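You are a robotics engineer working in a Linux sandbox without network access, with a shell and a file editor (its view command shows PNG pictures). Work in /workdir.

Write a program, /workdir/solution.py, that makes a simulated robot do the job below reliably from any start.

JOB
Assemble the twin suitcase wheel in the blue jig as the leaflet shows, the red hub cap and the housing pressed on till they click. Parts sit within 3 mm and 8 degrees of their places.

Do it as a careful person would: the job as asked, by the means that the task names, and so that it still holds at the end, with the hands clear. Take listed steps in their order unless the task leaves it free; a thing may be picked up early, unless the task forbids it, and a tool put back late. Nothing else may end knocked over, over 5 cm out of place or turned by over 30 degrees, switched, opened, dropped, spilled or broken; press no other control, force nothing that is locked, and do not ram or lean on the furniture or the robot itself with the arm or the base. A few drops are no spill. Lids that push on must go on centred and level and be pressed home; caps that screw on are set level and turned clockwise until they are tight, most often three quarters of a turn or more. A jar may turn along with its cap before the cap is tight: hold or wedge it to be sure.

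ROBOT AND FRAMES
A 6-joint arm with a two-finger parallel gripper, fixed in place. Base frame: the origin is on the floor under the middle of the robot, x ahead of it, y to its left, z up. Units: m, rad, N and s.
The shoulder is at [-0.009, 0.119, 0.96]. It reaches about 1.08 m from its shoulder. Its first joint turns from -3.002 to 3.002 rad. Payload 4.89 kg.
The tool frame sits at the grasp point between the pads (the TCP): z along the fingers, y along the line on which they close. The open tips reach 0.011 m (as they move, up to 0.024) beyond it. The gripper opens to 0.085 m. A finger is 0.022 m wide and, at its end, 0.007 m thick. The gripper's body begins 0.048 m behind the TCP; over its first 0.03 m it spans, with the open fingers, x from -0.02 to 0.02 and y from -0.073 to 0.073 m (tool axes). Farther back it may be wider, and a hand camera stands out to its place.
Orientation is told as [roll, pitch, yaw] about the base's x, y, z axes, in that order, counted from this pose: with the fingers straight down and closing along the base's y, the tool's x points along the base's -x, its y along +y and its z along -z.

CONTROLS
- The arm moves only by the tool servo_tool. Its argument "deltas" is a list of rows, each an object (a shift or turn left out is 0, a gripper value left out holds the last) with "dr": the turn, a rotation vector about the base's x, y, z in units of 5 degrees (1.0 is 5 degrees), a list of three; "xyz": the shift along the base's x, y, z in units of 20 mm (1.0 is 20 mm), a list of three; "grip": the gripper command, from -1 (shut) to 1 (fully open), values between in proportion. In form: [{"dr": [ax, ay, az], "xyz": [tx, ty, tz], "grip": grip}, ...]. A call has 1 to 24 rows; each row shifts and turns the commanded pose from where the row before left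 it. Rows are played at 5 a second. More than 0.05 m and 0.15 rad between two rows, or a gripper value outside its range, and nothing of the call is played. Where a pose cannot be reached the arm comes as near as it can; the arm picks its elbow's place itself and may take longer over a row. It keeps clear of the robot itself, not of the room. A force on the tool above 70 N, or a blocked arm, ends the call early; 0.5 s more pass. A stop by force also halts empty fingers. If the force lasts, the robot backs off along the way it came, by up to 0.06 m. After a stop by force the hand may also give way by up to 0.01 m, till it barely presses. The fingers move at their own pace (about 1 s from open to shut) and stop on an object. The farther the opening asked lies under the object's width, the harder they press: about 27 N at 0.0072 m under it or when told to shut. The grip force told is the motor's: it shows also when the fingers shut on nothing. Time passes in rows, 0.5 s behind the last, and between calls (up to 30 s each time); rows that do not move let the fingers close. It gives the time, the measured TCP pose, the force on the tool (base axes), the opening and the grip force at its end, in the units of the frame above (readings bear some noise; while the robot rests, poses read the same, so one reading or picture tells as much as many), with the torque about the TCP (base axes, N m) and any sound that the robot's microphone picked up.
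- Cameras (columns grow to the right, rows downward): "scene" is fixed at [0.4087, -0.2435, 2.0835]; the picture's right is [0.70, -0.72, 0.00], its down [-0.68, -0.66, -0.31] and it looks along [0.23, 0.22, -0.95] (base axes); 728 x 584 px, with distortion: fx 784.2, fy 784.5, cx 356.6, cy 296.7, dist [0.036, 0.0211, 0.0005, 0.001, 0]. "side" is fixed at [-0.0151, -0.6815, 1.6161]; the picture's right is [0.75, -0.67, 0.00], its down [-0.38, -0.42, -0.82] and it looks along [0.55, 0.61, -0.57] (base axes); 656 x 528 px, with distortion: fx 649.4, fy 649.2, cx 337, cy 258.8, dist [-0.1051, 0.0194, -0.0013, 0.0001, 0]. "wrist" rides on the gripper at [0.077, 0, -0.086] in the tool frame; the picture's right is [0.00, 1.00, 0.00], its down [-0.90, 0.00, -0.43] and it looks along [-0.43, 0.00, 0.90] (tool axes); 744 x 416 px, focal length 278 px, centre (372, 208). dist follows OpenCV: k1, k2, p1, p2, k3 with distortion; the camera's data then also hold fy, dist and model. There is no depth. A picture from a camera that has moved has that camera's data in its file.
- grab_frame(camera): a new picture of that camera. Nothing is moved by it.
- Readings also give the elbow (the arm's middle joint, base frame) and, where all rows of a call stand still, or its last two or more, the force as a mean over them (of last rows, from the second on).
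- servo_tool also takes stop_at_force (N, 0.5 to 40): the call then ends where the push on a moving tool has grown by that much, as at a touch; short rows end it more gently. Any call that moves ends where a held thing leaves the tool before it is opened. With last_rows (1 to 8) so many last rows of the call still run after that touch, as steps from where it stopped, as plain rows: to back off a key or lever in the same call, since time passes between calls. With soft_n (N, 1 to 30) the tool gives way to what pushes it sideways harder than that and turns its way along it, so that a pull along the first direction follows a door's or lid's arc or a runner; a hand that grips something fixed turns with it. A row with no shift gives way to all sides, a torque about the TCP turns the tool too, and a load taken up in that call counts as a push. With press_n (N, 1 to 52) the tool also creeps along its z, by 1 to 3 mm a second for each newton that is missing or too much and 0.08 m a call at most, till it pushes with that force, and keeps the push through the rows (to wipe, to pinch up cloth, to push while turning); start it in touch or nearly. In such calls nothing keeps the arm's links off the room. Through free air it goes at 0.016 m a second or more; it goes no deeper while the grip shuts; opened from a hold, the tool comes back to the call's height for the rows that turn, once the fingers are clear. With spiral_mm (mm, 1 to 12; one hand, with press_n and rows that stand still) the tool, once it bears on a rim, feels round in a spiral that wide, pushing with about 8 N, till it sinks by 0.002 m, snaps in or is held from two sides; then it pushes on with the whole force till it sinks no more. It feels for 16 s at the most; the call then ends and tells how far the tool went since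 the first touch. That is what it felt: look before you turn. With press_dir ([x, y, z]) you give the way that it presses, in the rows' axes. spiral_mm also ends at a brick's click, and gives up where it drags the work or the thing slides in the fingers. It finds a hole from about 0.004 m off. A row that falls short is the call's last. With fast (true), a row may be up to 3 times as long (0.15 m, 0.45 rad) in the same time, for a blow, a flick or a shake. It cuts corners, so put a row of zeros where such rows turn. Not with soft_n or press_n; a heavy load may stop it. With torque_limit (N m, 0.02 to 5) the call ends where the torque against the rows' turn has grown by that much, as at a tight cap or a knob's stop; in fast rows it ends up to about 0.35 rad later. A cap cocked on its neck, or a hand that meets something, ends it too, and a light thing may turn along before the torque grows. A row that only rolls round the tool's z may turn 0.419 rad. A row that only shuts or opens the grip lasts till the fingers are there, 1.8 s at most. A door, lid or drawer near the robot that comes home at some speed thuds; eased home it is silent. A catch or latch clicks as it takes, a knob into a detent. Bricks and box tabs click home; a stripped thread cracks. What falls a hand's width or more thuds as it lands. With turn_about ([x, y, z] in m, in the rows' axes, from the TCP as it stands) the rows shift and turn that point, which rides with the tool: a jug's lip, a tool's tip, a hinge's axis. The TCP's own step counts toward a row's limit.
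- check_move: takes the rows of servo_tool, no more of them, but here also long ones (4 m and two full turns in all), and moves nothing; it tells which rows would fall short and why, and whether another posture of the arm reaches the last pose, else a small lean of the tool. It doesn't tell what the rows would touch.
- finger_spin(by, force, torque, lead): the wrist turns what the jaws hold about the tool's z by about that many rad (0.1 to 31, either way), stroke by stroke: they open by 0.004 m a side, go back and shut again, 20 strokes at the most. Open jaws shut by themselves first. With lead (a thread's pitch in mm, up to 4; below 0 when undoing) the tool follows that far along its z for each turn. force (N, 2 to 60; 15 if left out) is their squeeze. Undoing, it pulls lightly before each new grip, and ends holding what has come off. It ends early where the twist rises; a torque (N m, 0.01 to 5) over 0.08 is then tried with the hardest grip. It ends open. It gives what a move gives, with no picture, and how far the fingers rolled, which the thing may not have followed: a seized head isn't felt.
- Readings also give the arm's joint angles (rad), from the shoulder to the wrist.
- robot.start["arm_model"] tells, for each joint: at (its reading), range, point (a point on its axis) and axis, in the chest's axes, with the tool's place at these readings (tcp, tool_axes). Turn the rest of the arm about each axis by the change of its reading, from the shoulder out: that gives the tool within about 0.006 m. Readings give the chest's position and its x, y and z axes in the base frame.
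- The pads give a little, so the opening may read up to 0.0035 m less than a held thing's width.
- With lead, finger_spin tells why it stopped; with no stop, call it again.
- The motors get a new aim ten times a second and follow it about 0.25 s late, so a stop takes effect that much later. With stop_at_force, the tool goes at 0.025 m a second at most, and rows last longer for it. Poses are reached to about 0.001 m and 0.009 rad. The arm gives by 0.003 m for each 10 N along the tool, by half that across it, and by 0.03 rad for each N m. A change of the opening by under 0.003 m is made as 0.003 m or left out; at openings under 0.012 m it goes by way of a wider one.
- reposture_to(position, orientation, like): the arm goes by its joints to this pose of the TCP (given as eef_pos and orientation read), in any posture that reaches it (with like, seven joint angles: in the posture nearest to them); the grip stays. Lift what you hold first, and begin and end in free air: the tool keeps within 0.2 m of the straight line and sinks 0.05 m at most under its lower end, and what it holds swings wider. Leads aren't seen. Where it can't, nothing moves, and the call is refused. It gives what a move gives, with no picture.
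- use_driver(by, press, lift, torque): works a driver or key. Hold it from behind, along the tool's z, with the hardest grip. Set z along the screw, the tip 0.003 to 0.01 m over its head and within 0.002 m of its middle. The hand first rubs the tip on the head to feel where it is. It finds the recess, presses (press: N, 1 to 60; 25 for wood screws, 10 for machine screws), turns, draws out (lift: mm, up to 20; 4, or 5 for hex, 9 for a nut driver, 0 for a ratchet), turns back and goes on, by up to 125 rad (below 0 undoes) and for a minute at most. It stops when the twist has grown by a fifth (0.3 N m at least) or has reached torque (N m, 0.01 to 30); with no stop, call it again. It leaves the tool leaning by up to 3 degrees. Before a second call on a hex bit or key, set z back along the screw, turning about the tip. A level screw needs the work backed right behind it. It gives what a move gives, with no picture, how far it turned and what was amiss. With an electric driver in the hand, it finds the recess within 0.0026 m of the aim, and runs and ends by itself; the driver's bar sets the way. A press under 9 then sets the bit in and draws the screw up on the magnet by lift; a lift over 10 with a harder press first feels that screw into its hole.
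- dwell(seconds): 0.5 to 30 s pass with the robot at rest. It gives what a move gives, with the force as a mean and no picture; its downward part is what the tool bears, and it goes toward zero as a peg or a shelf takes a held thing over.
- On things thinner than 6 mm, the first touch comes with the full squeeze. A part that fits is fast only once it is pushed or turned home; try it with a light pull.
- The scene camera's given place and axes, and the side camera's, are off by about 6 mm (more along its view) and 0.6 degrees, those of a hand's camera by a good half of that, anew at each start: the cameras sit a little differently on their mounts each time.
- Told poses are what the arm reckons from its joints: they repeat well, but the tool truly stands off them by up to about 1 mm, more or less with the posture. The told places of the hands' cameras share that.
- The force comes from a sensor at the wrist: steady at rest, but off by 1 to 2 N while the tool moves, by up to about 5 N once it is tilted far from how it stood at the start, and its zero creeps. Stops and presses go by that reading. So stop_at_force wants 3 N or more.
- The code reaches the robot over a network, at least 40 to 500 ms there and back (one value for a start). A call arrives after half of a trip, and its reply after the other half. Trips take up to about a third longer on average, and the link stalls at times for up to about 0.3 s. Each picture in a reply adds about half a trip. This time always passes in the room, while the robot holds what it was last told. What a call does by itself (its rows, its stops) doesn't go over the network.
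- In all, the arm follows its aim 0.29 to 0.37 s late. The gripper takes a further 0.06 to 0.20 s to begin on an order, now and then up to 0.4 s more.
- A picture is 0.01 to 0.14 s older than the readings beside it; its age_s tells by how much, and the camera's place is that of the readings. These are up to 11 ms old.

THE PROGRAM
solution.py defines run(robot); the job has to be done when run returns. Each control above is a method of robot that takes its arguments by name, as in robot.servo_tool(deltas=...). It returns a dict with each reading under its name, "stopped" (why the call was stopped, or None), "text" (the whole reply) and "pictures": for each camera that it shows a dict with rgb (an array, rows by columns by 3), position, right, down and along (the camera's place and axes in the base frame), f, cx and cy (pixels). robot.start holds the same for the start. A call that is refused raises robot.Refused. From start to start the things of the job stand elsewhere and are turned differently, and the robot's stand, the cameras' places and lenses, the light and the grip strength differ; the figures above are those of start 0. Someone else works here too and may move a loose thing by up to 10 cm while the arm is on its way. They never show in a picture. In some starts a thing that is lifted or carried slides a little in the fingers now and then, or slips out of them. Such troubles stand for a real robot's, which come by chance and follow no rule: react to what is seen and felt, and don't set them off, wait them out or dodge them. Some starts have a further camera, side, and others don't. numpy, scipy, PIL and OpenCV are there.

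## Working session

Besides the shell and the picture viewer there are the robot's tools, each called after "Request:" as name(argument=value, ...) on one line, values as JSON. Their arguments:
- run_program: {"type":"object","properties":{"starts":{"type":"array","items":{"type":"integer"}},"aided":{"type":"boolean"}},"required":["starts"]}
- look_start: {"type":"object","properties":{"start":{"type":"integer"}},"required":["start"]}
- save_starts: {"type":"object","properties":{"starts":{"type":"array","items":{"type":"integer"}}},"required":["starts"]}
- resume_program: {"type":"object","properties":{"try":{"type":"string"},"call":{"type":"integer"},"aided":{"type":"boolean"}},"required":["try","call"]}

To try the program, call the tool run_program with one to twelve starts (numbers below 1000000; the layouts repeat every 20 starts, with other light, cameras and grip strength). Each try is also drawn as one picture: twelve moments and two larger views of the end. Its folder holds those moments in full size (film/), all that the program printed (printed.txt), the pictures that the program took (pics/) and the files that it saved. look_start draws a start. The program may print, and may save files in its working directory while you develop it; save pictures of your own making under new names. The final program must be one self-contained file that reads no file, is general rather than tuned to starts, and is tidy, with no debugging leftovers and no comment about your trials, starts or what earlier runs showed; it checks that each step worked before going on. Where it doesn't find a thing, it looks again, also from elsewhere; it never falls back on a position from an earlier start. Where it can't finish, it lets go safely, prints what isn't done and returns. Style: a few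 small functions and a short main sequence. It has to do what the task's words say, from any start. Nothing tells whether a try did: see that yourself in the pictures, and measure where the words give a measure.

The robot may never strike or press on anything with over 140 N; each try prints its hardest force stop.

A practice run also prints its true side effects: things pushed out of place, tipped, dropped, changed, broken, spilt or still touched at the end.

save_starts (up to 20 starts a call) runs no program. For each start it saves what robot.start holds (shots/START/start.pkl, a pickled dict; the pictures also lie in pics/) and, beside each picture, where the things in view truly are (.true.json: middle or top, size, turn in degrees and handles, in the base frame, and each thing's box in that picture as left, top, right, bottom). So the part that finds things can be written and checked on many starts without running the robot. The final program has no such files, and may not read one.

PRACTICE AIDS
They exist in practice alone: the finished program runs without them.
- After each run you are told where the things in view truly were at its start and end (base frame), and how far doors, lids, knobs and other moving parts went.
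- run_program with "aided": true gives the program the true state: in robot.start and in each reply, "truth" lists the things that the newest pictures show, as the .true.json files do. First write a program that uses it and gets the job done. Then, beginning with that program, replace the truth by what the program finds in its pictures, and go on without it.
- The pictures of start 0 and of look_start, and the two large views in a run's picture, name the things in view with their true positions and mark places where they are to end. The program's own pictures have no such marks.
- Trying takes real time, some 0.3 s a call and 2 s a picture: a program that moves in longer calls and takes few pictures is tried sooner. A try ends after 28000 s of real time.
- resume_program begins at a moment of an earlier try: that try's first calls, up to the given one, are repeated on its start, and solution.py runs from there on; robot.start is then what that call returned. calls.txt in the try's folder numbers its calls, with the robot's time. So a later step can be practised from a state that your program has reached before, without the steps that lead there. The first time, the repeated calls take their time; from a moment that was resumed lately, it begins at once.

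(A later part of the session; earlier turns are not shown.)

View /workdir/view/a.png

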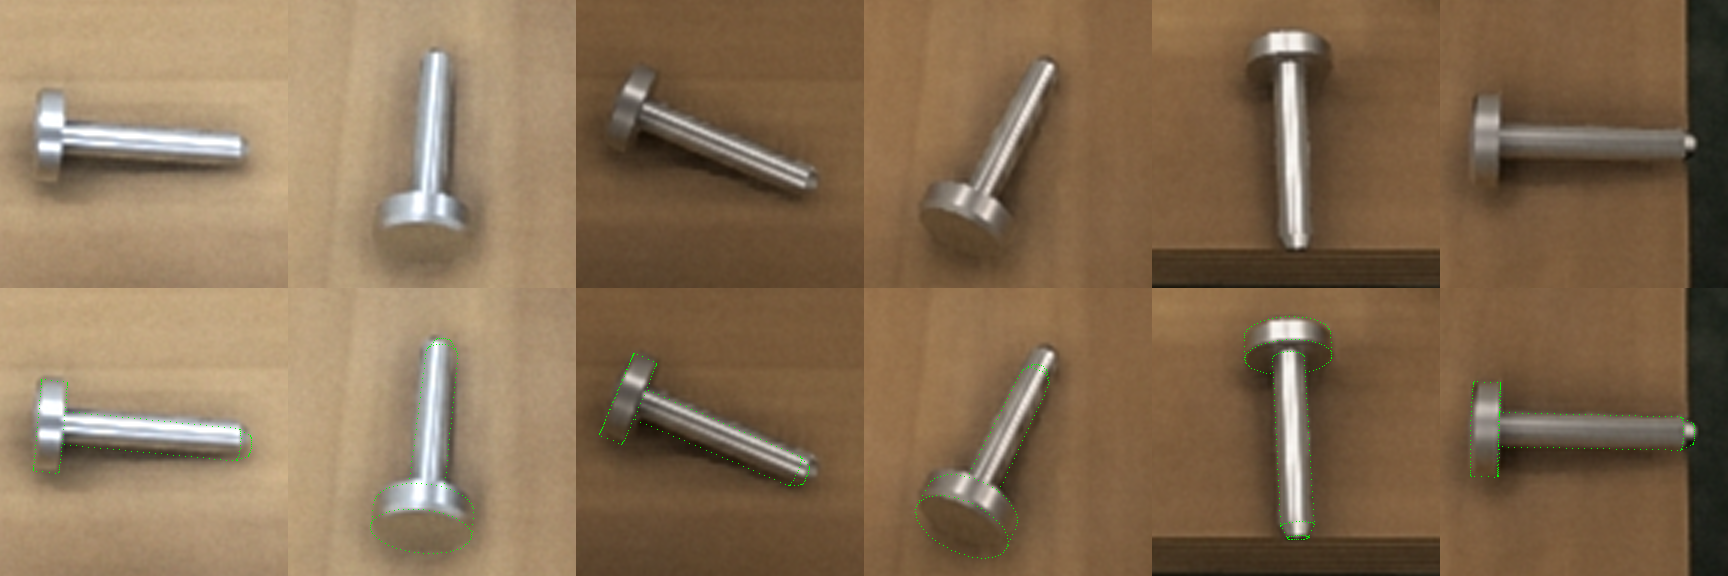

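```bash
cd /workdir && ls dev runs | head -80 && cat dev/vision.py
```

```text
dev:
base.py
build.sh
cal0.py
cal14.npy
cal14b.npy
cal4.npy
colstat.py
debug.py
edge.py
exp_drop.py
exp_rec.py
log.sh
m_bear.py
m_fing.py
m_jig.py
m_jig2.py
m_jig3.py
m_parts.py
ov.py
proto.py
rec.sh
robot.py
robot_v2.py
sheet.py
show.py
sum.sh
t_bad.py
t_drops.py
t_find.py
t_meas.py
t_seat.py
t_six.py
vision.py
vision_v2.py

runs:
002_start8
003_start14
004_start4
005_start0
006_start3
007_start3
008_start20
008_start21
008_start22
008_start23
008_start24
008_start25
008_start26
008_start27
008_start28
008_start29
009_start30
009_start31
009_start32
009_start33
009_start34
009_start35
009_start36
009_start37
009_start38
009_start39
010_start41
011_start42
011_start43
011_start44
011_start45
012_start41
012_start43
013_start60
013_start61
013_start62
013_start63
013_start65
013_start67
013_start69
013_start73
013_start75
013_start76
"""Assemble the twin suitcase wheel in the blue jig, guided by the wrist camera.

Lengths are in mm, angles in degrees, and poses are 4x4 matrices. Things are located by
matching edge models of them to the pictures, both on the table and in the fingers.
"""
from contextlib import suppress
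from dataclasses import dataclass
from functools import cache
from itertools import chain, product

import cv2
import numpy as np
from numpy.lib.stride_tricks import sliding_window_view
from numpy.linalg import inv, norm
from scipy.spatial import ConvexHull, cKDTree
from scipy.spatial.transform import Rotation


# ---------------------------------------------------------------- poses

DOWN = np.diag([-1.0, 1.0, -1.0, 1.0])  # the tool's axes with the fingers straight down


def pose(xyz=(0, 0, 0), yaw=0, pitch=0, roll=0):
    T = np.eye(4)
    T[:3, :3] = Rotation.from_euler('ZXY', [yaw, roll, pitch], degrees=True).as_matrix()
    T[:3, 3] = xyz
    return T


def apply(T, points):
    return np.asarray(points) @ T[:3, :3].T + T[:3, 3]


def nudge(x):
    """The pose made of the shift x[:3] and the rotation vector x[3:]."""
    T = pose(x[:3])
    T[:3, :3] = Rotation.from_rotvec(x[3:], degrees=True).as_matrix()
    return T


def turn_of(T):
    return Rotation.from_matrix(T[:3, :3]).as_rotvec(degrees=True)


def angles_of(tool):
    """Yaw, pitch and roll of a tool pose; the pitch is its lean about the line on which it closes."""
    R = tool @ DOWN
    return np.degrees([np.arctan2(-R[0, 1], R[1, 1]), np.arctan2(-R[2, 0], R[2, 2]),
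                       np.arctan2(R[2, 1], np.hypot(R[0, 1], R[1, 1]))])


def lowest(T, points):
    return apply(T, points)[:, 2].min()


# ---------------------------------------------------------------- edge models

def ring(radius, height, axis=2, at=(0, 0)):
    a = np.arange(32) * np.pi / 16
    return np.insert(np.c_[np.cos(a), np.sin(a)] * radius + at, axis, height, axis=1)


def turned(profile, axis=2, at=(0, 0)):
    return np.vstack([ring(radius, height, axis, at) for radius, height in profile])


def prism(outline, ends, axis=2):
    return np.vstack([np.insert(np.array(outline, float), axis, end, axis=1) for end in ends])


def box(xs, ys, zs):
    return np.array([(x, y, z) for x in xs for y in ys for z in zs], float)


class Shape:
    """A union of convex solids, with circles (points, normal) marked on its faces."""

    def __init__(self, solids, circles=()):
        self.solids, self.corners, self.planes, edges = solids, np.vstack(solids), [], []
        for points in solids:
            hull = ConvexHull(points)
            self.planes.append(np.unique(hull.equations.round(4), axis=0))
            for i, neighbours in enumerate(hull.neighbors):
                for j in neighbours[neighbours > i]:
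                    n1, n2 = hull.equations[[i, j], :3]
                    if n1 @ n2 < 0.9999:
                        a, b = points[np.intersect1d(hull.simplices[i], hull.simplices[j])]
                        edges.append((a, b, n1, n2, n1 @ n2 < 0.93))
        for points, normal in circles:
            edges += [(a, b, normal, normal, True) for a, b in zip(points, np.roll(points, 1, 0))]
        rows = []
        for a, b, *faces in edges:
            count = np.ceil(norm(b - a) / 1.5)
            for t in np.arange(0.5, count) / count:
                rows.append((a + t * (b - a), (b - a) / norm(b - a), *faces))
        self.points, self.tangents, self.face1, self.face2, self.sharp = map(np.array, zip(*rows))

    def meets(self, points, margin):
        return any((points @ planes[:, :3].T + planes[:, 3]).max(1).min() < margin for planes in self.planes)

    def hides(self, points, eye):
        hidden = np.zeros(len(points), bool)
        for planes in self.planes:
            slope = (eye - points) @ planes[:, :3].T + 1e-9
            t = -(points @ planes[:, :3].T + planes[:, 3] + 0.08) / slope
            hidden |= np.where(slope < 0, t, 0).max(1) < np.where(slope > 0, t, 1).min(1)
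        return hidden

    def outline(self, eye):
        """Indices of the edge points that are silhouettes or creases as seen from eye."""
        front1, front2 = (((eye - self.points) * n).sum(1) > 0 for n in (self.face1, self.face2))
        return np.flatnonzero((front1 != front2) | (self.sharp & front1))


def reach(width):
    """How far the fingertips stand beyond the TCP at this opening."""
    return np.sqrt(57.5 ** 2 - (width / 2 - 5.5) ** 2) - 33


def finger_shape(width):
    """The fingers as they block the camera's view."""
    tip, inner = reach(width), width / 2
    pad = box((-12, 12), (inner - 0.5, inner + 8), (tip - 40, tip + 0.5))
    links = np.vstack([box((-9, 9), (inner + 6, inner + 14), [tip - 6]),
                       box((-20, 20), (inner + 2, inner + 32), [tip - 40]),
                       box((-20, 20), (0, 75), [-70])])
    return Shape([solid * (1, side, 1) for solid in (pad, links) for side in (-1, 1)])


@cache
def hand_points(width):
    """Points on the fingers, the palm, the camera and the wrist, in the tool's frame."""
    tip, inner = reach(width), width / 2
    finger = np.vstack([box((-11, -4, 4, 11), (inner, inner + 7), (tip, tip - 8, tip - 18)),
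                        box((-20, 20), [inner + 30], (tip - 40, -55))])
    return np.vstack([finger, finger * (1, -1, 1), box((-20, 0, 20), (-10, 10), [-48]),
                      box((60, 80, 100), (-30, 0, 30), (-70, -100)),
                      turned([(42, -80), (42, -115), (45, -150), (55, -240)])[::4]])


# ---------------------------------------------------------------- the jig and the parts

FULL, HALF, ROUND = range(-180, 180, 10), range(-90, 90, 10), range(1)


@dataclass
class Rest:
    """A way for a thing to lie."""
    tilt: np.ndarray
    yaws: range                 # the turns about the vertical that look different
    colour: str
    spots: np.ndarray           # points of the thing that show that colour
    raised: float = 0           # the height of what it lies on
    slack: float = 0            # how far askew it may be let go to come to lie so
    regrips: int = 0            # how often it has to be laid down anew from there


@dataclass
class Grip:
    """A way to take a thing. The pads close along the y axis of its frame."""
    frame: np.ndarray
    width: float
    depth: float = 4            # how far the fingertips pass the frame's origin
    aside: float = 0


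@dataclass
class Thing:
    name: str
    shape: Shape
    rests: list                 # the first is how it is laid out for the job
    grips: list = ()            # the first is the one for putting it on
    axis: int = None            # the axis about which it is round
    flip: np.ndarray = None     # a half turn that leaves it looking the same

    def turns(self, step):
        """Turns that leave it looking the same."""
        spins = [np.eye(4)] if self.axis is None else [nudge(a * np.eye(6)[3 + self.axis]) for a in range(0, 360, step)]
        return spins + [self.flip @ spin for spin in spins if self.flip is not None]


JIG = Thing('jig', Shape(
    [box((-39.6, 39.6), (-57.5, 61.6), (0.9, 9.2)),
     turned([(18.75, 9.2), (18.75, 20.9)]),
     turned([(4.76, 9.2), (4.76, 54.1)], at=(0, 30.7))]
    + [turned([(4.3, 9.2), (4.3, 12.2)], at=(x, y)) for x in (-30.4, 30.4) for y in (-47.8, 51.9)]
    + [prism([(11, 9.2), (11 + s * 18.8, 9.2), (11 + s * 18.8, 33.3), (11 + s * 15, 33.3), (11, 18.4)],
             (-36.3, -28.5), axis=1) for s in (-1, 1)],
    [(ring(11.5, 20.9), (0, 0, 1))]),
    [Rest(pose(), range(-180, 180, 5), 'blue', box((-33, -15, 15, 33), (-38, -15, 15, 42), [9]), 0.9)])

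PIN = Thing(
    'axle pin', Shape([turned([(11, 0), (11, 6)]), turned([(4, 6), (4, 49), (2.6, 52)])]),
    [Rest(pose(), ROUND, 'light', ring(7.5, 6), slack=15),
     Rest(pose(roll=-99.2), FULL, 'light',
          np.vstack([box((-5, 0, 5), [-8], [3]), box([0], [-3], range(10, 50, 4))]), slack=20, regrips=1)],
    [Grip(pose((0, 0, 36), -90), 8, 8)], axis=2)

WHEEL = Thing(
    'wheel', Shape([turned([(20, -6), (24.5, -5), (24.5, 5), (20, 6)])],
                   [(ring(r, s * h), (0, 0, s)) for r, h in ((20, 6.05), (9.5, 6.5), (4.25, 6.5)) for s in (-1, 1)]),
    [Rest(pose(), ROUND, 'light', ring(14, 3), 0.5, slack=35),
     Rest(pose(roll=30), FULL, 'light', ring(14, 3)),
     Rest(pose(roll=60), FULL, 'light', ring(14, 3)),
     Rest(pose(roll=90), HALF, 'dark', box(range(-12, 13, 4), [21], (-2, 2)))],
    [Grip(pose(yaw=-90), 49.5, 4.5)], axis=2)

CAP = Thing(
    'hub cap', Shape([turned([(10.75, 0), (10.75, 8.3), (10.5, 9.1), (10, 9.8), (9.2, 10.4), (8, 10.8)])],
                     [(ring(4.2, 0), (0, 0, -1))]),
    [Rest(pose(), ROUND, 'red', ring(7, 5), slack=30),
     Rest(pose(roll=90), FULL, 'red', ring(7, 5), slack=8, regrips=1),
     Rest(pose(roll=180), ROUND, 'red', ring(7, 5), slack=30, regrips=2)],
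    [Grip(pose((0, 0, 5), -90), 21.5, 3)], axis=2)

FORK_SPOTS = np.vstack([ring(8, 0), ring(9, 0, at=(8, -20)), ring(12, -33, 1, (11, 0))])
FORK = Thing(
    'fork', Shape([turned([(11, -5.5), (11, 5.5)]),
                   prism([(-9.9, -2), (9.9, -2), (25.2, -29.5), (-3.2, -29.5)], (-5.4, 5.4)),
                   turned([(16, -29.4), (16, -37)], 1, (11, 0)),
                   turned([(5, -37), (5, -60.3), (3.3, -64)], 1, (11, 0))],
                  [(ring(4.2, s * 5.5), (0, 0, s)) for s in (-1, 1)]),
    [Rest(pose(), FULL, 'dark', FORK_SPOTS, 12),
     Rest(pose(pitch=-20, roll=-5), FULL, 'dark', FORK_SPOTS, slack=40),
     Rest(pose(pitch=-90, roll=10), FULL, 'dark', FORK_SPOTS, slack=8, regrips=1),
     Rest(pose(pitch=-160, roll=-5), FULL, 'dark', FORK_SPOTS, slack=40, regrips=2)]
    + [Rest(pose(pitch=pitch, roll=roll), FULL, 'dark', FORK_SPOTS)
       for pitch, roll in ((-55, 5), (-125, 5), (35, -20), (90, -25), (145, -20))],
    [Grip(pose((11, -33.2, 0), -90, roll=roll), 32, 4, -2.8) for roll in range(0, 360, 30)]
    + [Grip(pose((11, -33.2, z), yaw), 7.6) for z in (-12, 12) for yaw in (0, 180)])

BEARING = Thing(
    'thrust bearing', Shape([turned([(r, a), (r, b)], 1) for r, a, b in ((16.5, -5, -2.35), (16.2, -2.35, 2.35), (16.5, 2.35, 5))],
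                            [(ring(6.25, s * 5, 1), (0, s, 0)) for s in (-1, 1)]),
    [Rest(pose(), HALF, 'glint', box(range(-9, 10, 3), (-3, 3), [15]), 6),
     Rest(pose(), HALF, 'light', box(range(-9, 10, 3), (-3.7, 3.7), [15]), slack=4),
     Rest(pose(roll=-90), ROUND, 'light', ring(11, -5, 1), slack=30, regrips=1)],
    [Grip(pose(yaw=-90), 33, 5, -5)], axis=1, flip=pose(yaw=180))

HOUSING_SPOTS = box((-17, 0, 17), (-4, -15, -27), (-16, 16))
HOUSING = Thing(
    'housing', Shape([prism([(-19.1, 0), (19.1, 0), (22.8, -27), (-22.8, -27)], (-19.4, 19.4)),
                      box((-29, 29), (-31, -27), (-20, 20))],
                     [(ring(5.5, 0, 1), (0, 1, 0))]),
    [Rest(pose(), FULL, 'dark', HOUSING_SPOTS, slack=20),
     Rest(pose(roll=-90), HALF, 'dark', HOUSING_SPOTS, slack=20, regrips=1),
     Rest(pose(roll=90), HALF, 'dark', HOUSING_SPOTS, slack=20, regrips=1),
     Rest(pose(pitch=90, roll=-20), FULL, 'dark', HOUSING_SPOTS, slack=10, regrips=1)],
    [Grip(pose((0, -14, 0), -90), 45, 8), Grip(pose((0, -29, 0), -90), 58, 8),
     Grip(pose((0, -14, 0), roll=90), 39)]
    + [Grip(pose((0, -15.5, 0), yaw), 31) for yaw in (0, 180)],
    flip=pose(pitch=180))


# ---------------------------------------------------------------- pictures

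def tints(rgb):
    """Brightness, redness and blueness, as logarithms."""
    r, g, b = np.log(cv2.GaussianBlur(rgb.astype(np.float32), (0, 0), 0.8) + 6).transpose(2, 0, 1)
    return np.dstack([g, r - g, b - g])


def table_tint(rgb):
    tint = tints(rgb)
    return np.median(tint[(tint[..., 1] > 0.04) & (tint[..., 2] < -0.1)], axis=0)


def colour_masks(rgb, table):
    bright, red, blue = (tints(rgb) - table).transpose(2, 0, 1)
    around = tints(cv2.medianBlur(rgb, 51)) - table
    on_board = (around[..., 0] < -0.2) & (abs(around[..., 1]) < 0.1) & (around[..., 2] > 0.07)
    grey = (abs(red + 0.19) < 0.08) & (abs(blue - 0.3) < 0.13)
    masks = {'light': grey & (bright > -0.45), 'dark': grey & (bright < -0.3),
             'glint': on_board & (bright > around[..., 0] + 0.25),
             'red': red > 0.45, 'blue': (blue > 0.5) & (red < -0.25),
             'wood': (abs(red) < 0.09) & (abs(blue - 0.07) < 0.2),
             'table': (abs(red) < 0.06) & (abs(blue) < 0.1) & (bright > -0.3)}
    return {name: mask.astype(np.float32) for name, mask in masks.items()}


def edge_maps(image):
    """How clearly an edge runs across each of eight directions, from 0 to 1."""
    gx, gy = (cv2.Sobel(image, cv2.CV_32F, *d) / 8 for d in ((1, 0), (0, 1)))
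    across = np.array([norm(gx * np.cos(a) + gy * np.sin(a), axis=2) for a in np.arange(8) * np.pi / 8])
    clear = np.maximum(across - np.roll(across, 4, axis=0), 0)
    return np.array([cv2.dilate(c / (c + 0.15), np.ones((2, 2))) for c in clear.astype(np.float32)])


class View:
    """A wrist picture, with the fingers and other known things as (shape, pose) blockers."""

    def __init__(self, picture, tool, width, table, mount, blockers=()):
        self.rgb, self.tool = picture['rgb'], tool
        self.focal, self.centre = picture['f'], np.array([picture['cx'], picture['cy']])
        self.camera = pose(np.array(picture['position']) * 1000)
        self.camera[:3, :3] = np.c_[picture['right'], picture['down'], picture['along']]
        self.camera = self.camera @ mount
        self.blockers = [(finger_shape(width), tool), *blockers]
        self.image = cv2.GaussianBlur(np.sqrt(self.rgb.astype(np.float32) + 4), (0, 0), 0.7)
        self.masks = colour_masks(self.rgb, table)

    def project(self, points):
        q = apply(inv(self.camera), points)
        return self.centre + self.focal * q[:, :2] / np.maximum(q[:, 2:], 1)

    def index(self, pixels):
        return np.clip(pixels, 0, 2 * self.centre - 1).round().astype(int)

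    def shows(self, colour, points):
        """At which of these points the picture has that colour."""
        pixels = self.project(points)
        u, v = self.index(pixels).T
        return (self.masks[colour][v, u] > 0) & (abs(pixels - self.centre) < self.centre).all(1)

    def on_level(self, pixel, z):
        ray = self.camera[:3, :3] @ np.append((pixel - self.centre) / self.focal, 1)
        return self.camera[:3, 3] + ray * (z - self.camera[2, 3]) / ray[2]

    def covered(self, but=None):
        """The pixels taken up by the blockers."""
        mask = np.zeros(self.rgb.shape[:2], np.float32)
        for shape, T in self.blockers:
            for solid in shape.solids if shape is not but else ():
                cv2.fillConvexPoly(mask, cv2.convexHull(self.project(apply(T, solid)).astype(np.int32)), 1)
        return cv2.dilate(mask, np.ones((5, 5)))

    def edges(self, shape, T, most=None):
        """The edge points of a shape that this view shows, their pixels and their normals."""
        eye = self.camera[:3, 3]
        i = shape.outline(apply(inv(T), eye))
        i = i[::len(i) // most + 1] if most else i
        for other, place in [(shape, T), *self.blockers]:
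            i = i[~other.hides(apply(inv(place) @ T, shape.points[i]), apply(inv(place), eye))]
        pixels = self.project(apply(T, shape.points[i]))
        along = self.project(apply(T, shape.points[i] + 0.1 * shape.tangents[i])) - pixels
        normals = along[:, ::-1] * (1, -1) / norm(along, axis=1, keepdims=True)
        inside = (abs(pixels - self.centre) < self.centre - 4).all(1)
        return shape.points[i][inside], pixels[inside], normals[inside]

    def match(self, shape, T, span):
        """Pair the shape's edge points with picture edges up to span pixels away."""
        points, pixels, normals = self.edges(shape, T)
        if not len(points):
            return points, pixels, normals, np.zeros(0)
        steps, profile = np.arange(-span - 1, span + 1.01, 0.25), 0
        for side in (-1, 0, 1):
            q = (pixels + side * normals[:, ::-1] * (1, -1))[:, None] + steps[:, None] * normals[:, None]
            profile += cv2.remap(self.image, q.astype(np.float32), None, cv2.INTER_CUBIC,
                                 borderMode=cv2.BORDER_REPLICATE) / 3
        slope, steps = norm(profile[:, 4:] - profile[:, :-4], axis=2), steps[3:-3]
        peaks = slope[:, 1:-1] * (slope[:, 1:-1] >= np.maximum(slope[:, :-2], slope[:, 2:]))
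        best = (np.sqrt(peaks) * np.exp(-0.5 * (steps / span) ** 2)).argmax(1)
        weights = np.clip(peaks[np.arange(len(best)), best] / 0.6 - 0.2, 0, 1)
        return points, pixels + steps[best, None] * normals, normals, weights


@dataclass
class Fit:
    pose: np.ndarray
    mount: np.ndarray           # the correction of the cameras, if one was asked for
    quality: float              # the share of the shape's edges that the pictures bear out
    evidence: float             # grows with that share and with their number


def fit(views, shape, guess, frame, freedom, spans=(5, 3, 2, 1.5), mount_freedom=()):
    """Refine a pose by the shifts and turns of frame, each held back by its freedom."""
    stiffness = 1 / (np.r_[freedom, mount_freedom] + 1e-4) ** 2
    cameras, x = [view.camera for view in views], np.zeros(len(stiffness))

    def state(x):
        mount = nudge(x[6:]) if len(x) > 6 else np.eye(4)
        for view, camera in zip(views, cameras):
            view.camera = camera @ mount
        return frame @ nudge(x[:6]) @ inv(frame) @ guess, mount

    def errors(x):
        T = state(x)[0]
        return np.concatenate([((view.project(apply(T, points)) - pixels) * normals).sum(1)
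                               for view, (points, pixels, normals, _) in zip(views, matches)])

    for span in spans:
        T = state(x)[0]
        matches = [view.match(shape, T, span) for view in views]
        weights, error = np.concatenate([match[3] for match in matches]), errors(x)
        slopes = np.array([(errors(x + 1e-4 * e) - error) / 1e-4 for e in np.eye(len(x))])
        for _ in range(4):
            weighted = slopes * weights / (1 + (3 * error / span) ** 2)
            x -= np.linalg.solve(weighted @ slopes.T + np.diag(stiffness), weighted @ error + stiffness * x)
            error = errors(x)
    quality = (weights * (abs(error) < 0.8)).sum() / max(len(error), 30)
    return Fit(*state(x), quality, quality ** 4 * len(error))


def colour_peaks(view, paint, ground, level, radius):
    """Places on a level where a colour gathers in a patch, with bare ground round it."""
    size = radius * view.focal / (view.camera[2, 3] - level)
    wide = (int(4 * size),) * 2
    gathered = cv2.GaussianBlur(paint, (0, 0), size / 3) - 1.5 * cv2.blur(paint, wide)
    gathered *= cv2.blur(ground, wide) > 0.35
    for _ in range(12):
        _, height, _, pixel = cv2.minMaxLoc(gathered)
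        if height < 0.05:
            break
        cv2.circle(gathered, pixel, int(0.8 * size), 0, -1)
        yield view.on_level(pixel, level)


def lying(shape, rest):
    """The pose of a thing at rest, in a frame on the table under its spots."""
    x, y, _ = apply(rest.tilt, rest.spots).mean(0)
    return pose((-x, -y, rest.raised - lowest(rest.tilt, shape.corners))) @ rest.tilt


def surroundings(shape, T):
    """Points on the table just outside a thing."""
    grid = box(range(-80, 81, 5), range(-80, 81, 5), [0])
    gap = cKDTree(apply(T, shape.points)[:, :2]).query(grid[:, :2])[0]
    return grid[(gap > 5) & (gap < 10)]


@dataclass
class Sighting:
    score: float
    rest: Rest
    pose: np.ndarray

    @property
    def place(self):
        return apply(self.pose, self.rest.spots).mean(0)


def best_first(found):
    return sorted(found, key=lambda sighting: -sighting.score)


def sightings(view, shape, rests, table_z, near=None):
    """Likely poses of a thing in a view, judged by its edges, colour and surroundings."""
    free = 1 - view.covered(but=JIG.shape)
    ground = np.maximum(view.masks['wood'], 0.7 * view.covered())
    edges, pad, found = edge_maps(view.image), 60, []
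    for rest in rests:
        paint, at_rest = view.masks[rest.colour] * free, lying(shape, rest)
        maps = np.pad(np.concatenate([edges, [paint, ground]]), ((0, 0), (pad, pad), (pad, pad)))
        level = table_z + apply(at_rest, rest.spots)[:, 2].mean()
        around = surroundings(shape, at_rest)
        radius = norm(around, axis=1).max()
        for peak in colour_peaks(view, paint, ground, level, radius):
            if near is not None and norm(peak[:2] - near[:2]) > 50:
                continue
            half = min(int(max(8, 0.45 * radius) * view.focal / norm(peak - view.camera[:3, 3])), pad)
            windows = sliding_window_view(maps, (2 * half + 1,) * 2, axis=(1, 2))

            def mean_of(layer, pixels):
                u, v = (view.index(pixels) + pad - half).T
                return windows[layer, v, u].mean(0)

            tries = []
            for yaw in rest.yaws:
                foot = pose((*peak[:2], table_z), yaw)
                T = foot @ at_rest
                colour = mean_of(8, view.project(apply(T, rest.spots)))
                if colour.max() < 0.4:
                    continue
                _, pixels, normals = view.edges(shape, T, most=120)
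                if len(pixels) < 25:
                    continue
                halo = apply(foot, around)
                halo = halo[~shape.hides(apply(inv(T), halo), apply(inv(T), view.camera[:3, 3]))]
                bare = np.minimum(1, mean_of(9, view.project(halo)) / 0.85)
                layers = np.round(np.arctan2(normals[:, 1], normals[:, 0]) * 8 / np.pi).astype(int) % 8
                score = mean_of(layers, pixels) * np.sqrt(colour) * bare
                shift = np.array(np.unravel_index(score.argmax(), score.shape))[::-1] - half
                moved = view.on_level(view.project([peak])[0] + shift, level) - peak
                tries.append(Sighting(score.max(), rest, pose(moved) @ T))
            found += best_first(tries)[:1]
    return best_first(found)


def fits_near(views, thing, table_z, near):
    """Fits of a thing to close views, both lying at rest and in any pose at any height."""
    for view in views:
        for seen in sightings(view, thing.shape, thing.rests, table_z, near)[:4]:
            freedom = (10, 10, 0.5, 0, 0, 0 if seen.rest.yaws == ROUND else 10)
            yield seen.rest, 1.25, fit(views, thing.shape, seen.pose, pose(seen.place), freedom, (8, 5, 3, 2, 1.5))
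            for raised in (0, 12, 30):
                frame = seen.pose.copy()
                frame[:3, 3] = view.on_level(view.project([seen.place])[0], seen.place[2] + raised)
                freedom = [10, 10, 10] + [15 * (axis != thing.axis) for axis in range(3)]
                yield seen.rest, 1, fit(views, thing.shape, pose(frame[:3, 3] - seen.place) @ seen.pose, frame,
                                        freedom, (10, 8, 6, 5, 4, 3, 3, 2, 2, 1.5))
```

```bash
cd /workdir && cat dev/robot.py
```

```text
# ---------------------------------------------------------------- the arm

class Trouble(Exception):
    """Something that keeps a step from being done."""


class Missing(Trouble):
    """A thing that is nowhere to be seen."""


def upright(tool):
    """The tool's pose with most of its lean taken out."""
    yaw, pitch, roll = angles_of(tool)
    return pose(tool[:3, 3], yaw, np.clip(pitch, -26, 26), roll) @ DOWN


class Arm:
    """The robot, with the pose it was last sent to and whether it has heard a snap."""

    def __init__(self, robot):
        self.robot, self.reading, self.snapped = robot, robot.start, False
        self.aim = self.tool

    @property
    def tool(self):
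        T = pose(np.array(self.reading['eef_pos']) * 1000)
        T[:3, :3] = Rotation.from_euler('xyz', self.reading['orientation']).as_matrix()
        return T @ DOWN

    @property
    def width(self):
        return self.reading['gripper_width'] * 1000

    def ask(self, control, **arguments):
        try:
            reply = getattr(self.robot, control)(**arguments)
        except self.robot.Refused as refusal:
            raise Trouble(f'a call was refused: {refusal}')
        heard = [line for line in reply['text'].splitlines() if line.startswith('heard')]
        self.snapped |= any('snap' in line or 'click' in line for line in heard)
        return reply

    def servo(self, rows, **options):
        self.reading = self.ask('servo_tool', deltas=rows, **options)
        return self.reading['stopped']

    def move(self, goal, step=30, touch=None):
        """Go straight to a pose, or only till the tool meets the force touch."""
        start, angles = self.aim[:3, 3], angles_of(self.aim)
        shift, turn = goal[:3, 3] - start, angles_of(goal) - angles
        count = int(max(norm(shift) / step, abs(turn).sum() / 8)) + 1
        way = [pose(start + shift * t, *(angles + turn * t)) @ DOWN for t in np.linspace(0, 1, count + 1)]
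        rows = [{'xyz': ((b - a)[:3, 3] / 20).tolist(), 'dr': (turn_of(b @ inv(a)) / 5).tolist()}
                for a, b in zip(way, way[1:])]
        for first in range(0, count, 24):
            if stopped := self.servo(rows[first:first + 24], **({'stop_at_force': touch} if touch else {})):
                self.aim = self.tool
                if touch and 'force' in stopped:
                    return
                raise Trouble(stopped)
        self.aim = goal.copy()
        if not touch:
            # The rows are relative, so in free air the reckoned aim is drawn toward the readings.
            self.aim[:3, 3] += 0.6 * (self.tool - goal)[:3, 3]
            self.aim[:3, :3] = nudge(np.r_[0, 0, 0, 0.3 * turn_of(self.tool @ inv(goal))])[:3, :3] @ goal[:3, :3]

    def settle(self, goal):
        for _ in range(4):
            self.move(goal)
            if norm((self.tool - goal)[:3, 3]) < 0.6:
                break

    def rise(self, z):
        if z > self.aim[2, 3] + 1:
            self.move(pose((0, 0, z - self.aim[2, 3])) @ self.aim, 15)

    def travel(self, goal, z):
        """Go up to height z, across with the hand nearly upright, and down to the goal."""
        self.rise(z)
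        above = pose((0, 0, max(0, z - goal[2, 3]))) @ goal
        for leg, step in ((upright(self.aim), 30), (upright(above), 30), (above, 30), (goal, 15)):
            if norm((leg - self.aim)[:3, 3]) > 2 or norm(turn_of(leg @ inv(self.aim))) > 2:
                self.move(leg, step)

    def grip(self, width):
        self.servo([{'grip': float(np.clip(width / 42.5 - 1, -1, 1))}])

    def press(self, way, forces):
        """Push harder and harder till a snap is heard, then back off."""
        for force in forces:
            self.servo([{}] * 8, press_n=force, press_dir=way.tolist())
            if self.snapped:
                break
        self.aim = self.tool
        self.move(pose(-(8 + 0.3 * force) * way) @ self.aim, 4)
        self.aim = self.tool

    def picture(self):
        self.reading = self.ask('dwell', seconds=0.5)
        return self.ask('grab_frame', camera='wrist')['pictures']['wrist']


# ---------------------------------------------------------------- finding things

class Bench:
    """What is known of the table: the jig, the steps done, the latest overviews, and what is held."""

    def __init__(self, arm):
        self.arm, self.table, self.mount = arm, None, np.eye(4)
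        self.jig, self.fixed, self.overviews = pose((720, 60, 740)), [], {}
        self.load, self.misses = None, []

    @property
    def z(self):
        return self.jig[2, 3]

    def look(self):
        picture = self.arm.picture()
        if self.table is None:
            self.table = table_tint(picture['rgb'])
        return View(picture, self.arm.tool, self.arm.width, self.table, self.mount, self.fixed)

    def look_from(self, tool):
        """Take a picture from a pose, with the fingers opened out of the way."""
        self.arm.rise(self.z + 105)
        if self.arm.width < 80:
            self.arm.grip(85)
        self.arm.travel(tool, max(tool[2, 3], self.z + 105))
        return self.look()

    def look_at(self, point, yaw, pitch, distance):
        tool = pose(yaw=yaw, pitch=pitch) @ DOWN
        sight = np.array((77, 0, -87)) + distance * np.array((-0.43, 0, 0.903))
        return self.look_from(pose(point - apply(tool, sight)) @ tool)

    def look_down(self, point, yaw=0, height=105):
        return self.look_from(pose((*point[:2], self.z + height), yaw) @ DOWN)

    def overview(self, offset):
        if offset not in self.overviews:
            self.overviews[offset] = self.look_down(self.jig[:2, 3] + offset, height=290)
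        return self.overviews[offset]

    def meets(self, points, margin):
        return any(shape.meets(apply(inv(T), points), margin) for shape, T in self.fixed)

    def unclear(self, points, grounds, views=()):
        """The share of the points that aren't seen to be in free air, with bare ground behind them."""
        views = (*views, *self.overviews.values())
        return 1 - np.any([view.shows(ground, points) for view in views for ground in grounds], axis=0).mean()


NEAR_VIEWS = [(-130, 120), (70, 120), (70, -170), (-130, -170)]
FAR_VIEWS = [(-250, -30), (-130, -380), (30, -380), (0, -30), (0, 300), (-130, 330)]


def candidates(bench, thing):
    """Places where a thing may be, best first; when they run out, it looks again and farther afield."""
    for offsets, rests, least, most in ((NEAR_VIEWS, thing.rests[:1], 0.6, 2), (NEAR_VIEWS, thing.rests, 0.4, 4),
                                        (FAR_VIEWS, thing.rests, 0.3, 6)):
        tried = []
        for seen in best_first([seen for offset in offsets
                                for seen in sightings(bench.overview(offset), thing.shape, rests, bench.z)]):
            new = all(norm(seen.place - other) > 30 for other in tried)
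            if seen.score > least and len(tried) < most and new and 300 < norm(seen.place[:2]) < 980:
                tried.append(seen.place)
                yield seen.place
        if least == 0.6:
            bench.overviews.clear()


def find_jig(bench):
    """Locate the jig, and use it to measure how the wrist camera sits on its mount."""
    for place in candidates(bench, JIG):
        views = [bench.look_at(place + (0, 0, 11), 0, 0, 220)]
        found = sightings(views[0], JIG.shape, JIG.rests, bench.z, place)
        if not found or found[0].score < 0.55:
            continue
        views += [bench.look_at(found[0].place + (0, 0, 11), yaw, pitch, 170)
                  for yaw, pitch in ((90, 0), (60, -25), (0, -25), (-60, -25), (-90, 0))]
        jig = fit(views, JIG.shape, found[0].pose, found[0].pose, (10, 10, 10, 0.05, 0.05, 5),
                  (12, 10, 8, 5, 3, 2, 1.5, 1.5), (4, 4, 4, 0.4, 0.4, 0.4))
        if jig.quality > 0.45:
            bench.jig, bench.mount = jig.pose, jig.mount
            bench.fixed.append((JIG.shape, jig.pose))
            for view in bench.overviews.values():
                view.camera = view.camera @ jig.mount
                view.blockers += bench.fixed
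            return
    raise Missing('the jig was not found')


def measure(bench, views, thing, near):
    """The pose of a loose thing that close views bear out best, or None if it isn't there."""
    best, most = None, 0
    for rest, trust, found in fits_near(views, thing, bench.z, near):
        colour = np.mean([view.shows(rest.colour, apply(found.pose, rest.spots)) for view in views])
        evidence = trust * found.evidence * np.sqrt(colour)
        sunk = bench.z - lowest(found.pose, thing.shape.corners)
        cores = apply(found.pose, [solid.mean(0) for solid in thing.shape.solids])
        if evidence > most and found.quality > 0.55 and sunk < 4 and not bench.meets(cores, -2):
            best, most = pose((0, 0, max(0, sunk))) @ found.pose, evidence
    return best


def locate(bench, thing, hints):
    """Find a loose part and measure it from close by. Returns its pose and those views."""
    for place in chain(hints, candidates(bench, thing)):
        views = [bench.look_down(place - (20, 0, 0), yaw) for yaw in (0, -90)]
        if (T := measure(bench, views, thing, place)) is not None:
            return T, views
    raise Missing(f'the {thing.name} was not found')


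# ---------------------------------------------------------------- choosing a grasp

@dataclass
class Grasp:
    thing: Thing
    width: float
    tool: np.ndarray            # where the tool takes the part
    held: np.ndarray            # the part's pose in the tool's frame
    final: bool                 # whether it can be put on in this grasp
    cost: float = 0


def way_down(grasp):
    """The best way to lay a held part down: its cost, and the tool's pose over a spot of the table."""
    thing, best = grasp.thing, (np.inf, None)
    hand = np.vstack([hand_points(grasp.width), hand_points(grasp.width + 14)])
    for rest, turn in product(thing.rests, thing.turns(180)):
        wanted = angles_of(rest.tilt @ turn @ inv(grasp.held))[1:]
        pitch, roll = np.clip(wanted, (-22, -15), (70, 15))
        askew = norm(wanted - (pitch, roll))
        cost = 1 + rest.regrips + askew / 60 + abs(pitch) / 300
        if askew < rest.slack and cost < best[0]:
            tool = pose(pitch=pitch, roll=roll) @ DOWN
            part = apply(tool @ grasp.held, thing.shape.corners)
            if lowest(tool, hand) > part[:, 2].min() + 0.8:
                best = cost, pose((*-part[:, :2].mean(0), -part[:, 2].min())) @ tool
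    return best


def final_grasps(thing, T):
    grip = thing.grips[0]
    hold = grip.frame @ DOWN @ pose((grip.aside, 0, grip.depth - reach(grip.width)))
    return [Grasp(thing, grip.width, T @ turn @ hold, inv(hold), True) for turn in thing.turns(15)]


def other_grasps(thing, T):
    """Grasps that only serve to lay a part down better."""
    for turn, grip in product(thing.turns(30), thing.grips):
        frame = T @ turn @ grip.frame @ DOWN
        yaw, _, roll = angles_of(frame)
        for pitch, aside, depth in product((-20, -10, 0, 15), (0, -3, 3, -6, 6, 8), (grip.depth, 2, 0)):
            if abs(roll) < 26:
                tool = pose(frame[:3, 3], yaw, pitch, roll) @ DOWN @ pose((aside, 0, depth - reach(grip.width)))
                yield Grasp(thing, grip.width, tool, inv(tool) @ T @ turn, False,
                            (abs(aside) + grip.depth - depth) / 40)


def grasp_cost(bench, grasp, views):
    """How far from the seat a grasp leaves the part, and how awkward and cramped it is."""
    shape, (yaw, pitch, roll) = grasp.thing.shape, angles_of(grasp.tool)
    floor = lowest(grasp.tool @ grasp.held, shape.corners)
    hand = apply(grasp.tool, hand_points(grasp.width + 14))
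    if (abs(yaw) > 140 or not -24 < pitch < 30 or abs(roll) > 26
            or lowest(grasp.tool, hand_points(grasp.width)) < floor + 0.8
            or shape.meets(apply(inv(grasp.held), hand_points(grasp.width + 4)), 0.5)):
        return np.inf
    cost = grasp.cost + abs(yaw) / 400 + abs(roll) / 50 + (0 if grasp.final else way_down(grasp)[0])
    if cost == np.inf or bench.meets(hand, 1):
        return np.inf
    missed = sum(abs(apply(inv(miss), hand) - hand_points(grasp.width + 14)).max() < 70 for miss in bench.misses)
    return cost + 4 * bench.unclear(hand, ('wood', 'blue'), views) + 0.7 * missed


def plan_grasp(bench, thing, T, views):
    def cheapest(grasps):
        return min(((grasp_cost(bench, grasp, views), grasp) for grasp in grasps), key=lambda pair: pair[0])

    cost, grasp = cheapest(final_grasps(thing, T))
    if cost > 1:
        cost, grasp = cheapest([grasp, *other_grasps(thing, T)])
    if cost == np.inf:
        raise Trouble(f'the {thing.name} lies where the fingers cannot take it')
    return grasp


# ---------------------------------------------------------------- handling a part

def holding(bench):
    return bench.load is not None and abs(bench.arm.width - bench.load.width) < 3


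def pick(bench, grasp):
    arm, part = bench.arm, grasp.tool @ grasp.held
    before = grasp.tool @ pose((0, 0, -55))
    arm.travel(pose((0, 0, 30)) @ before, bench.z + 105)
    arm.grip(grasp.width + 14)
    arm.settle(before)
    bench.load = grasp
    missed_here = any(norm((miss - grasp.tool)[:3, 3]) < 20 for miss in bench.misses)
    if missed_here or fit([bench.look()], grasp.thing.shape, part, part, (1, 1, 1, 0, 0, 0), (3, 2, 1.5)).quality > 0.4:
        arm.move(grasp.tool, 5, touch=6)
    if norm((arm.tool - grasp.tool)[:3, 3]) < 3:
        arm.grip(0)
    if not holding(bench):
        bench.misses.append(grasp.tool)
        raise Trouble(f'the {grasp.thing.name} has moved or was missed')
    for view in bench.overviews.values():
        view.blockers.append((grasp.thing.shape, part))
    centred = grasp.held[1, 3]
    grasp.held = inv(arm.tool) @ part
    grasp.held[1, 3] = centred


def lift(bench):
    """Raise the held part clear of everything. Returns the tool's height."""
    z = bench.z + 85 + apply(bench.load.held, bench.load.thing.shape.corners)[:, 2].max()
    bench.arm.move(pose((0, 0, 15)) @ bench.arm.aim, 5)
    bench.arm.rise(z)
    return z


def in_hand(bench):
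    """Look how the part sits in the fingers, as it may have slid."""
    load, view = bench.load, bench.look()
    if not holding(bench):
        raise Trouble(f'the {load.thing.name} slipped out')
    guess, frame = view.tool @ load.held, view.tool @ pose((0, 0, 12))
    firm = fit([view], load.thing.shape, guess, frame, (1, 0.7, 0.1, 0.1, 0.1, 1), (4, 3, 2, 1.5))
    slid = fit([view], load.thing.shape, guess, frame, (4, 0.7, 4, 0.3, 3, 1), (12, 8, 5, 3, 2, 1.5))
    load.held = inv(view.tool) @ (slid if slid.quality > firm.quality + 0.1 else firm).pose
    return load.held


def release(bench):
    bench.arm.grip(bench.load.width + 14)
    bench.load = None


def lay_down(bench):
    """Put the held part down on a bare stretch of the table. Returns where."""
    arm, down = bench.arm, way_down(bench.load)[1]
    if down is None:
        down = pose((0, 0, -lowest(DOWN @ bench.load.held, bench.load.thing.shape.corners))) @ DOWN
    hand, patch = hand_points(bench.load.width + 24), turned([(r, 0) for r in (15, 35, 55)])
    spots = [pose(apply(bench.jig, (x, y, 0)), yaw)
             for x in range(-190, -39, 25) for y in range(-225, 226, 25) for yaw in (-90, -70, 70)]
    spot = min(spots, key=lambda spot: 3 * bench.unclear(apply(spot @ down, hand), ['table'])
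               + bench.unclear(apply(spot, patch), ['table']) + norm((spot @ down - arm.tool)[:3]) / 5000)
    arm.travel(pose((0, 0, 20)) @ spot @ down, lift(bench))
    arm.move(pose((0, 0, -2)) @ spot @ down, 2, touch=4)
    release(bench)
    arm.move(arm.aim @ pose((0, 0, -25)), 8)
    return spot[:3, 3]


def fetch(bench, thing):
    """Take a part as it has to be held, laying it down anew as often as that needs."""
    hints = []
    for _ in range(5):
        pick(bench, plan_grasp(bench, thing, *locate(bench, thing, hints)))
        if bench.load.final:
            return
        hints = [lay_down(bench)]
    raise Trouble(f'the {thing.name} could not be turned the right way up')


def let_go(bench):
    """Empty the hand without dropping anything, and take it clear."""
    if holding(bench):
        lay_down(bench)
    elif bench.load:
        release(bench)
    bench.arm.rise(bench.z + 150)


# ---------------------------------------------------------------- the assembly

@dataclass
class Step:
    thing: Thing
    place: tuple                # the part's seat in the jig
    direction: tuple            # the way in which it goes on
    depth: float                # how far it goes on
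    clicks: bool = False

    def seat(self, jig):
        return jig @ pose(self.place), jig[:3, :3] @ self.direction


DOWNWARD, ALONG_STEM = (0, 0, -1), (0, 1, 0)
STEPS = [Step(PIN, (0, 0, 16), DOWNWARD, 5),
         Step(WHEEL, (0, 0, 28.5), DOWNWARD, 46),
         Step(FORK, (0, 0, 41), DOWNWARD, 33),
         Step(WHEEL, (0, 0, 53.5), DOWNWARD, 21),
         Step(CAP, (0, 0, 61.5), DOWNWARD, 7, clicks=True),
         Step(BEARING, (11, -42, 41), ALONG_STEM, 27),
         Step(HOUSING, (11, -47, 41), ALONG_STEM, 17, clicks=True)]


def put_on(bench, step):
    """Carry the held part to its seat and slide it on; where it meets a rim, try a little aside."""
    arm, (seat, way) = bench.arm, step.seat(bench.jig)
    entry, z = pose(-(step.depth + 6) * way) @ seat, lift(bench)
    arm.travel(entry @ inv(in_hand(bench)), z)
    for a, b in ((0, 0), (0, 0), (1.5, 0), (-1.5, 0), (0, 1.5), (0, -1.5)):
        aside, held = pose((a, 0, 0) + b * np.cross(way, (1, 0, 0))), in_hand(bench)
        arm.settle(aside @ entry @ inv(held))
        arm.move(aside @ pose(3 * way) @ seat @ inv(held), 2, touch=6)
        if (seat - arm.tool @ held)[:3, 3] @ way < 0.55 * step.depth:
            return release(bench)
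        arm.move(entry @ inv(held), 4)
    raise Trouble(f'the {step.thing.name} would not go on')


def press_home(bench, step):
    """Push on the part's back with the shut fingers till it clicks."""
    arm, (seat, way) = bench.arm, step.seat(bench.jig)
    if step.thing is CAP:
        touch = seat @ pose((0, 0, 11), yaw=-90) @ DOWN @ pose((0, 0, -reach(0)))
    else:
        touch = seat @ pose((0, -31.5, -2), yaw=-90, pitch=10) @ DOWN @ pose((-11, 0, -reach(0)))
    before = pose(-(0.55 * step.depth + 4) * way) @ touch
    arm.rise(bench.z + 110)
    arm.grip(0)
    arm.travel(before, bench.z + 110)
    arm.settle(before)
    arm.move(pose(4 * way) @ touch, 2, touch=4)
    arm.press(way, (15, 27, 38, 50))
    if not arm.snapped:
        raise Trouble(f'the {step.thing.name} did not click')


def is_on(bench, step):
    """Whether the part is seen on its seat, from one side or another."""
    (seat, way), thing = step.seat(bench.jig), step.thing
    rest = next(rest for rest in thing.rests if rest.slack)
    for yaw in (0, -70, 70):
        view = bench.look_at(apply(bench.jig, (0, -20, 40)), yaw, -15, 180)
        view.blockers = [(shape, T) for shape, T in view.blockers if not np.allclose(T, seat)]
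        for short in (0, min(0.4 * step.depth, 5)):
            found = fit([view], thing.shape, pose(-short * way) @ seat, seat, 1 + 3 * abs(np.r_[step.direction, 0, 0, 0]))
            if (found.quality > 0.52 and view.shows(rest.colour, apply(found.pose, rest.spots)).mean() > 0.3
                    and (found.pose - seat)[:3, 3] @ way < 3):
                return True
    return False


def do_step(bench, step, again):
    if not (again and is_on(bench, step)):
        bench.arm.snapped = False
        fetch(bench, step.thing)
        put_on(bench, step)
    if step.clicks and not bench.arm.snapped:
        press_home(bench, step)
    if not is_on(bench, step):
        raise Trouble(f'the {step.thing.name} is not on its seat')
    bench.fixed.append((step.thing.shape, step.seat(bench.jig)[0]))


def steps_done(bench):
    return max(0, len(bench.fixed) - 1)


def assemble(bench):
    """Do the steps in their order; after a mishap, see what still sits and go on from there."""
    again, mishaps = False, 0
    while steps_done(bench) < len(STEPS):
        try:
            while again and steps_done(bench) and not is_on(bench, STEPS[steps_done(bench) - 1]):
                bench.fixed.pop()
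            do_step(bench, STEPS[steps_done(bench)], again)
            again = False
        except Trouble as trouble:
            again, mishaps = True, mishaps + 1
            if isinstance(trouble, Missing) or mishaps > 12:
                raise
            print('Trying again:', trouble)
            let_go(bench)
            bench.overviews.clear()


def run(robot):
    bench = Bench(Arm(robot))
    try:
        find_jig(bench)
        assemble(bench)
        print('Done: all parts are on, and the hub cap and the housing clicked.')
    except Trouble as trouble:
        print(f'Not done: {trouble}. Still to put on:',
              ', '.join(step.thing.name for step in STEPS[steps_done(bench):]))
    with suppress(Trouble):
        let_go(bench)
```

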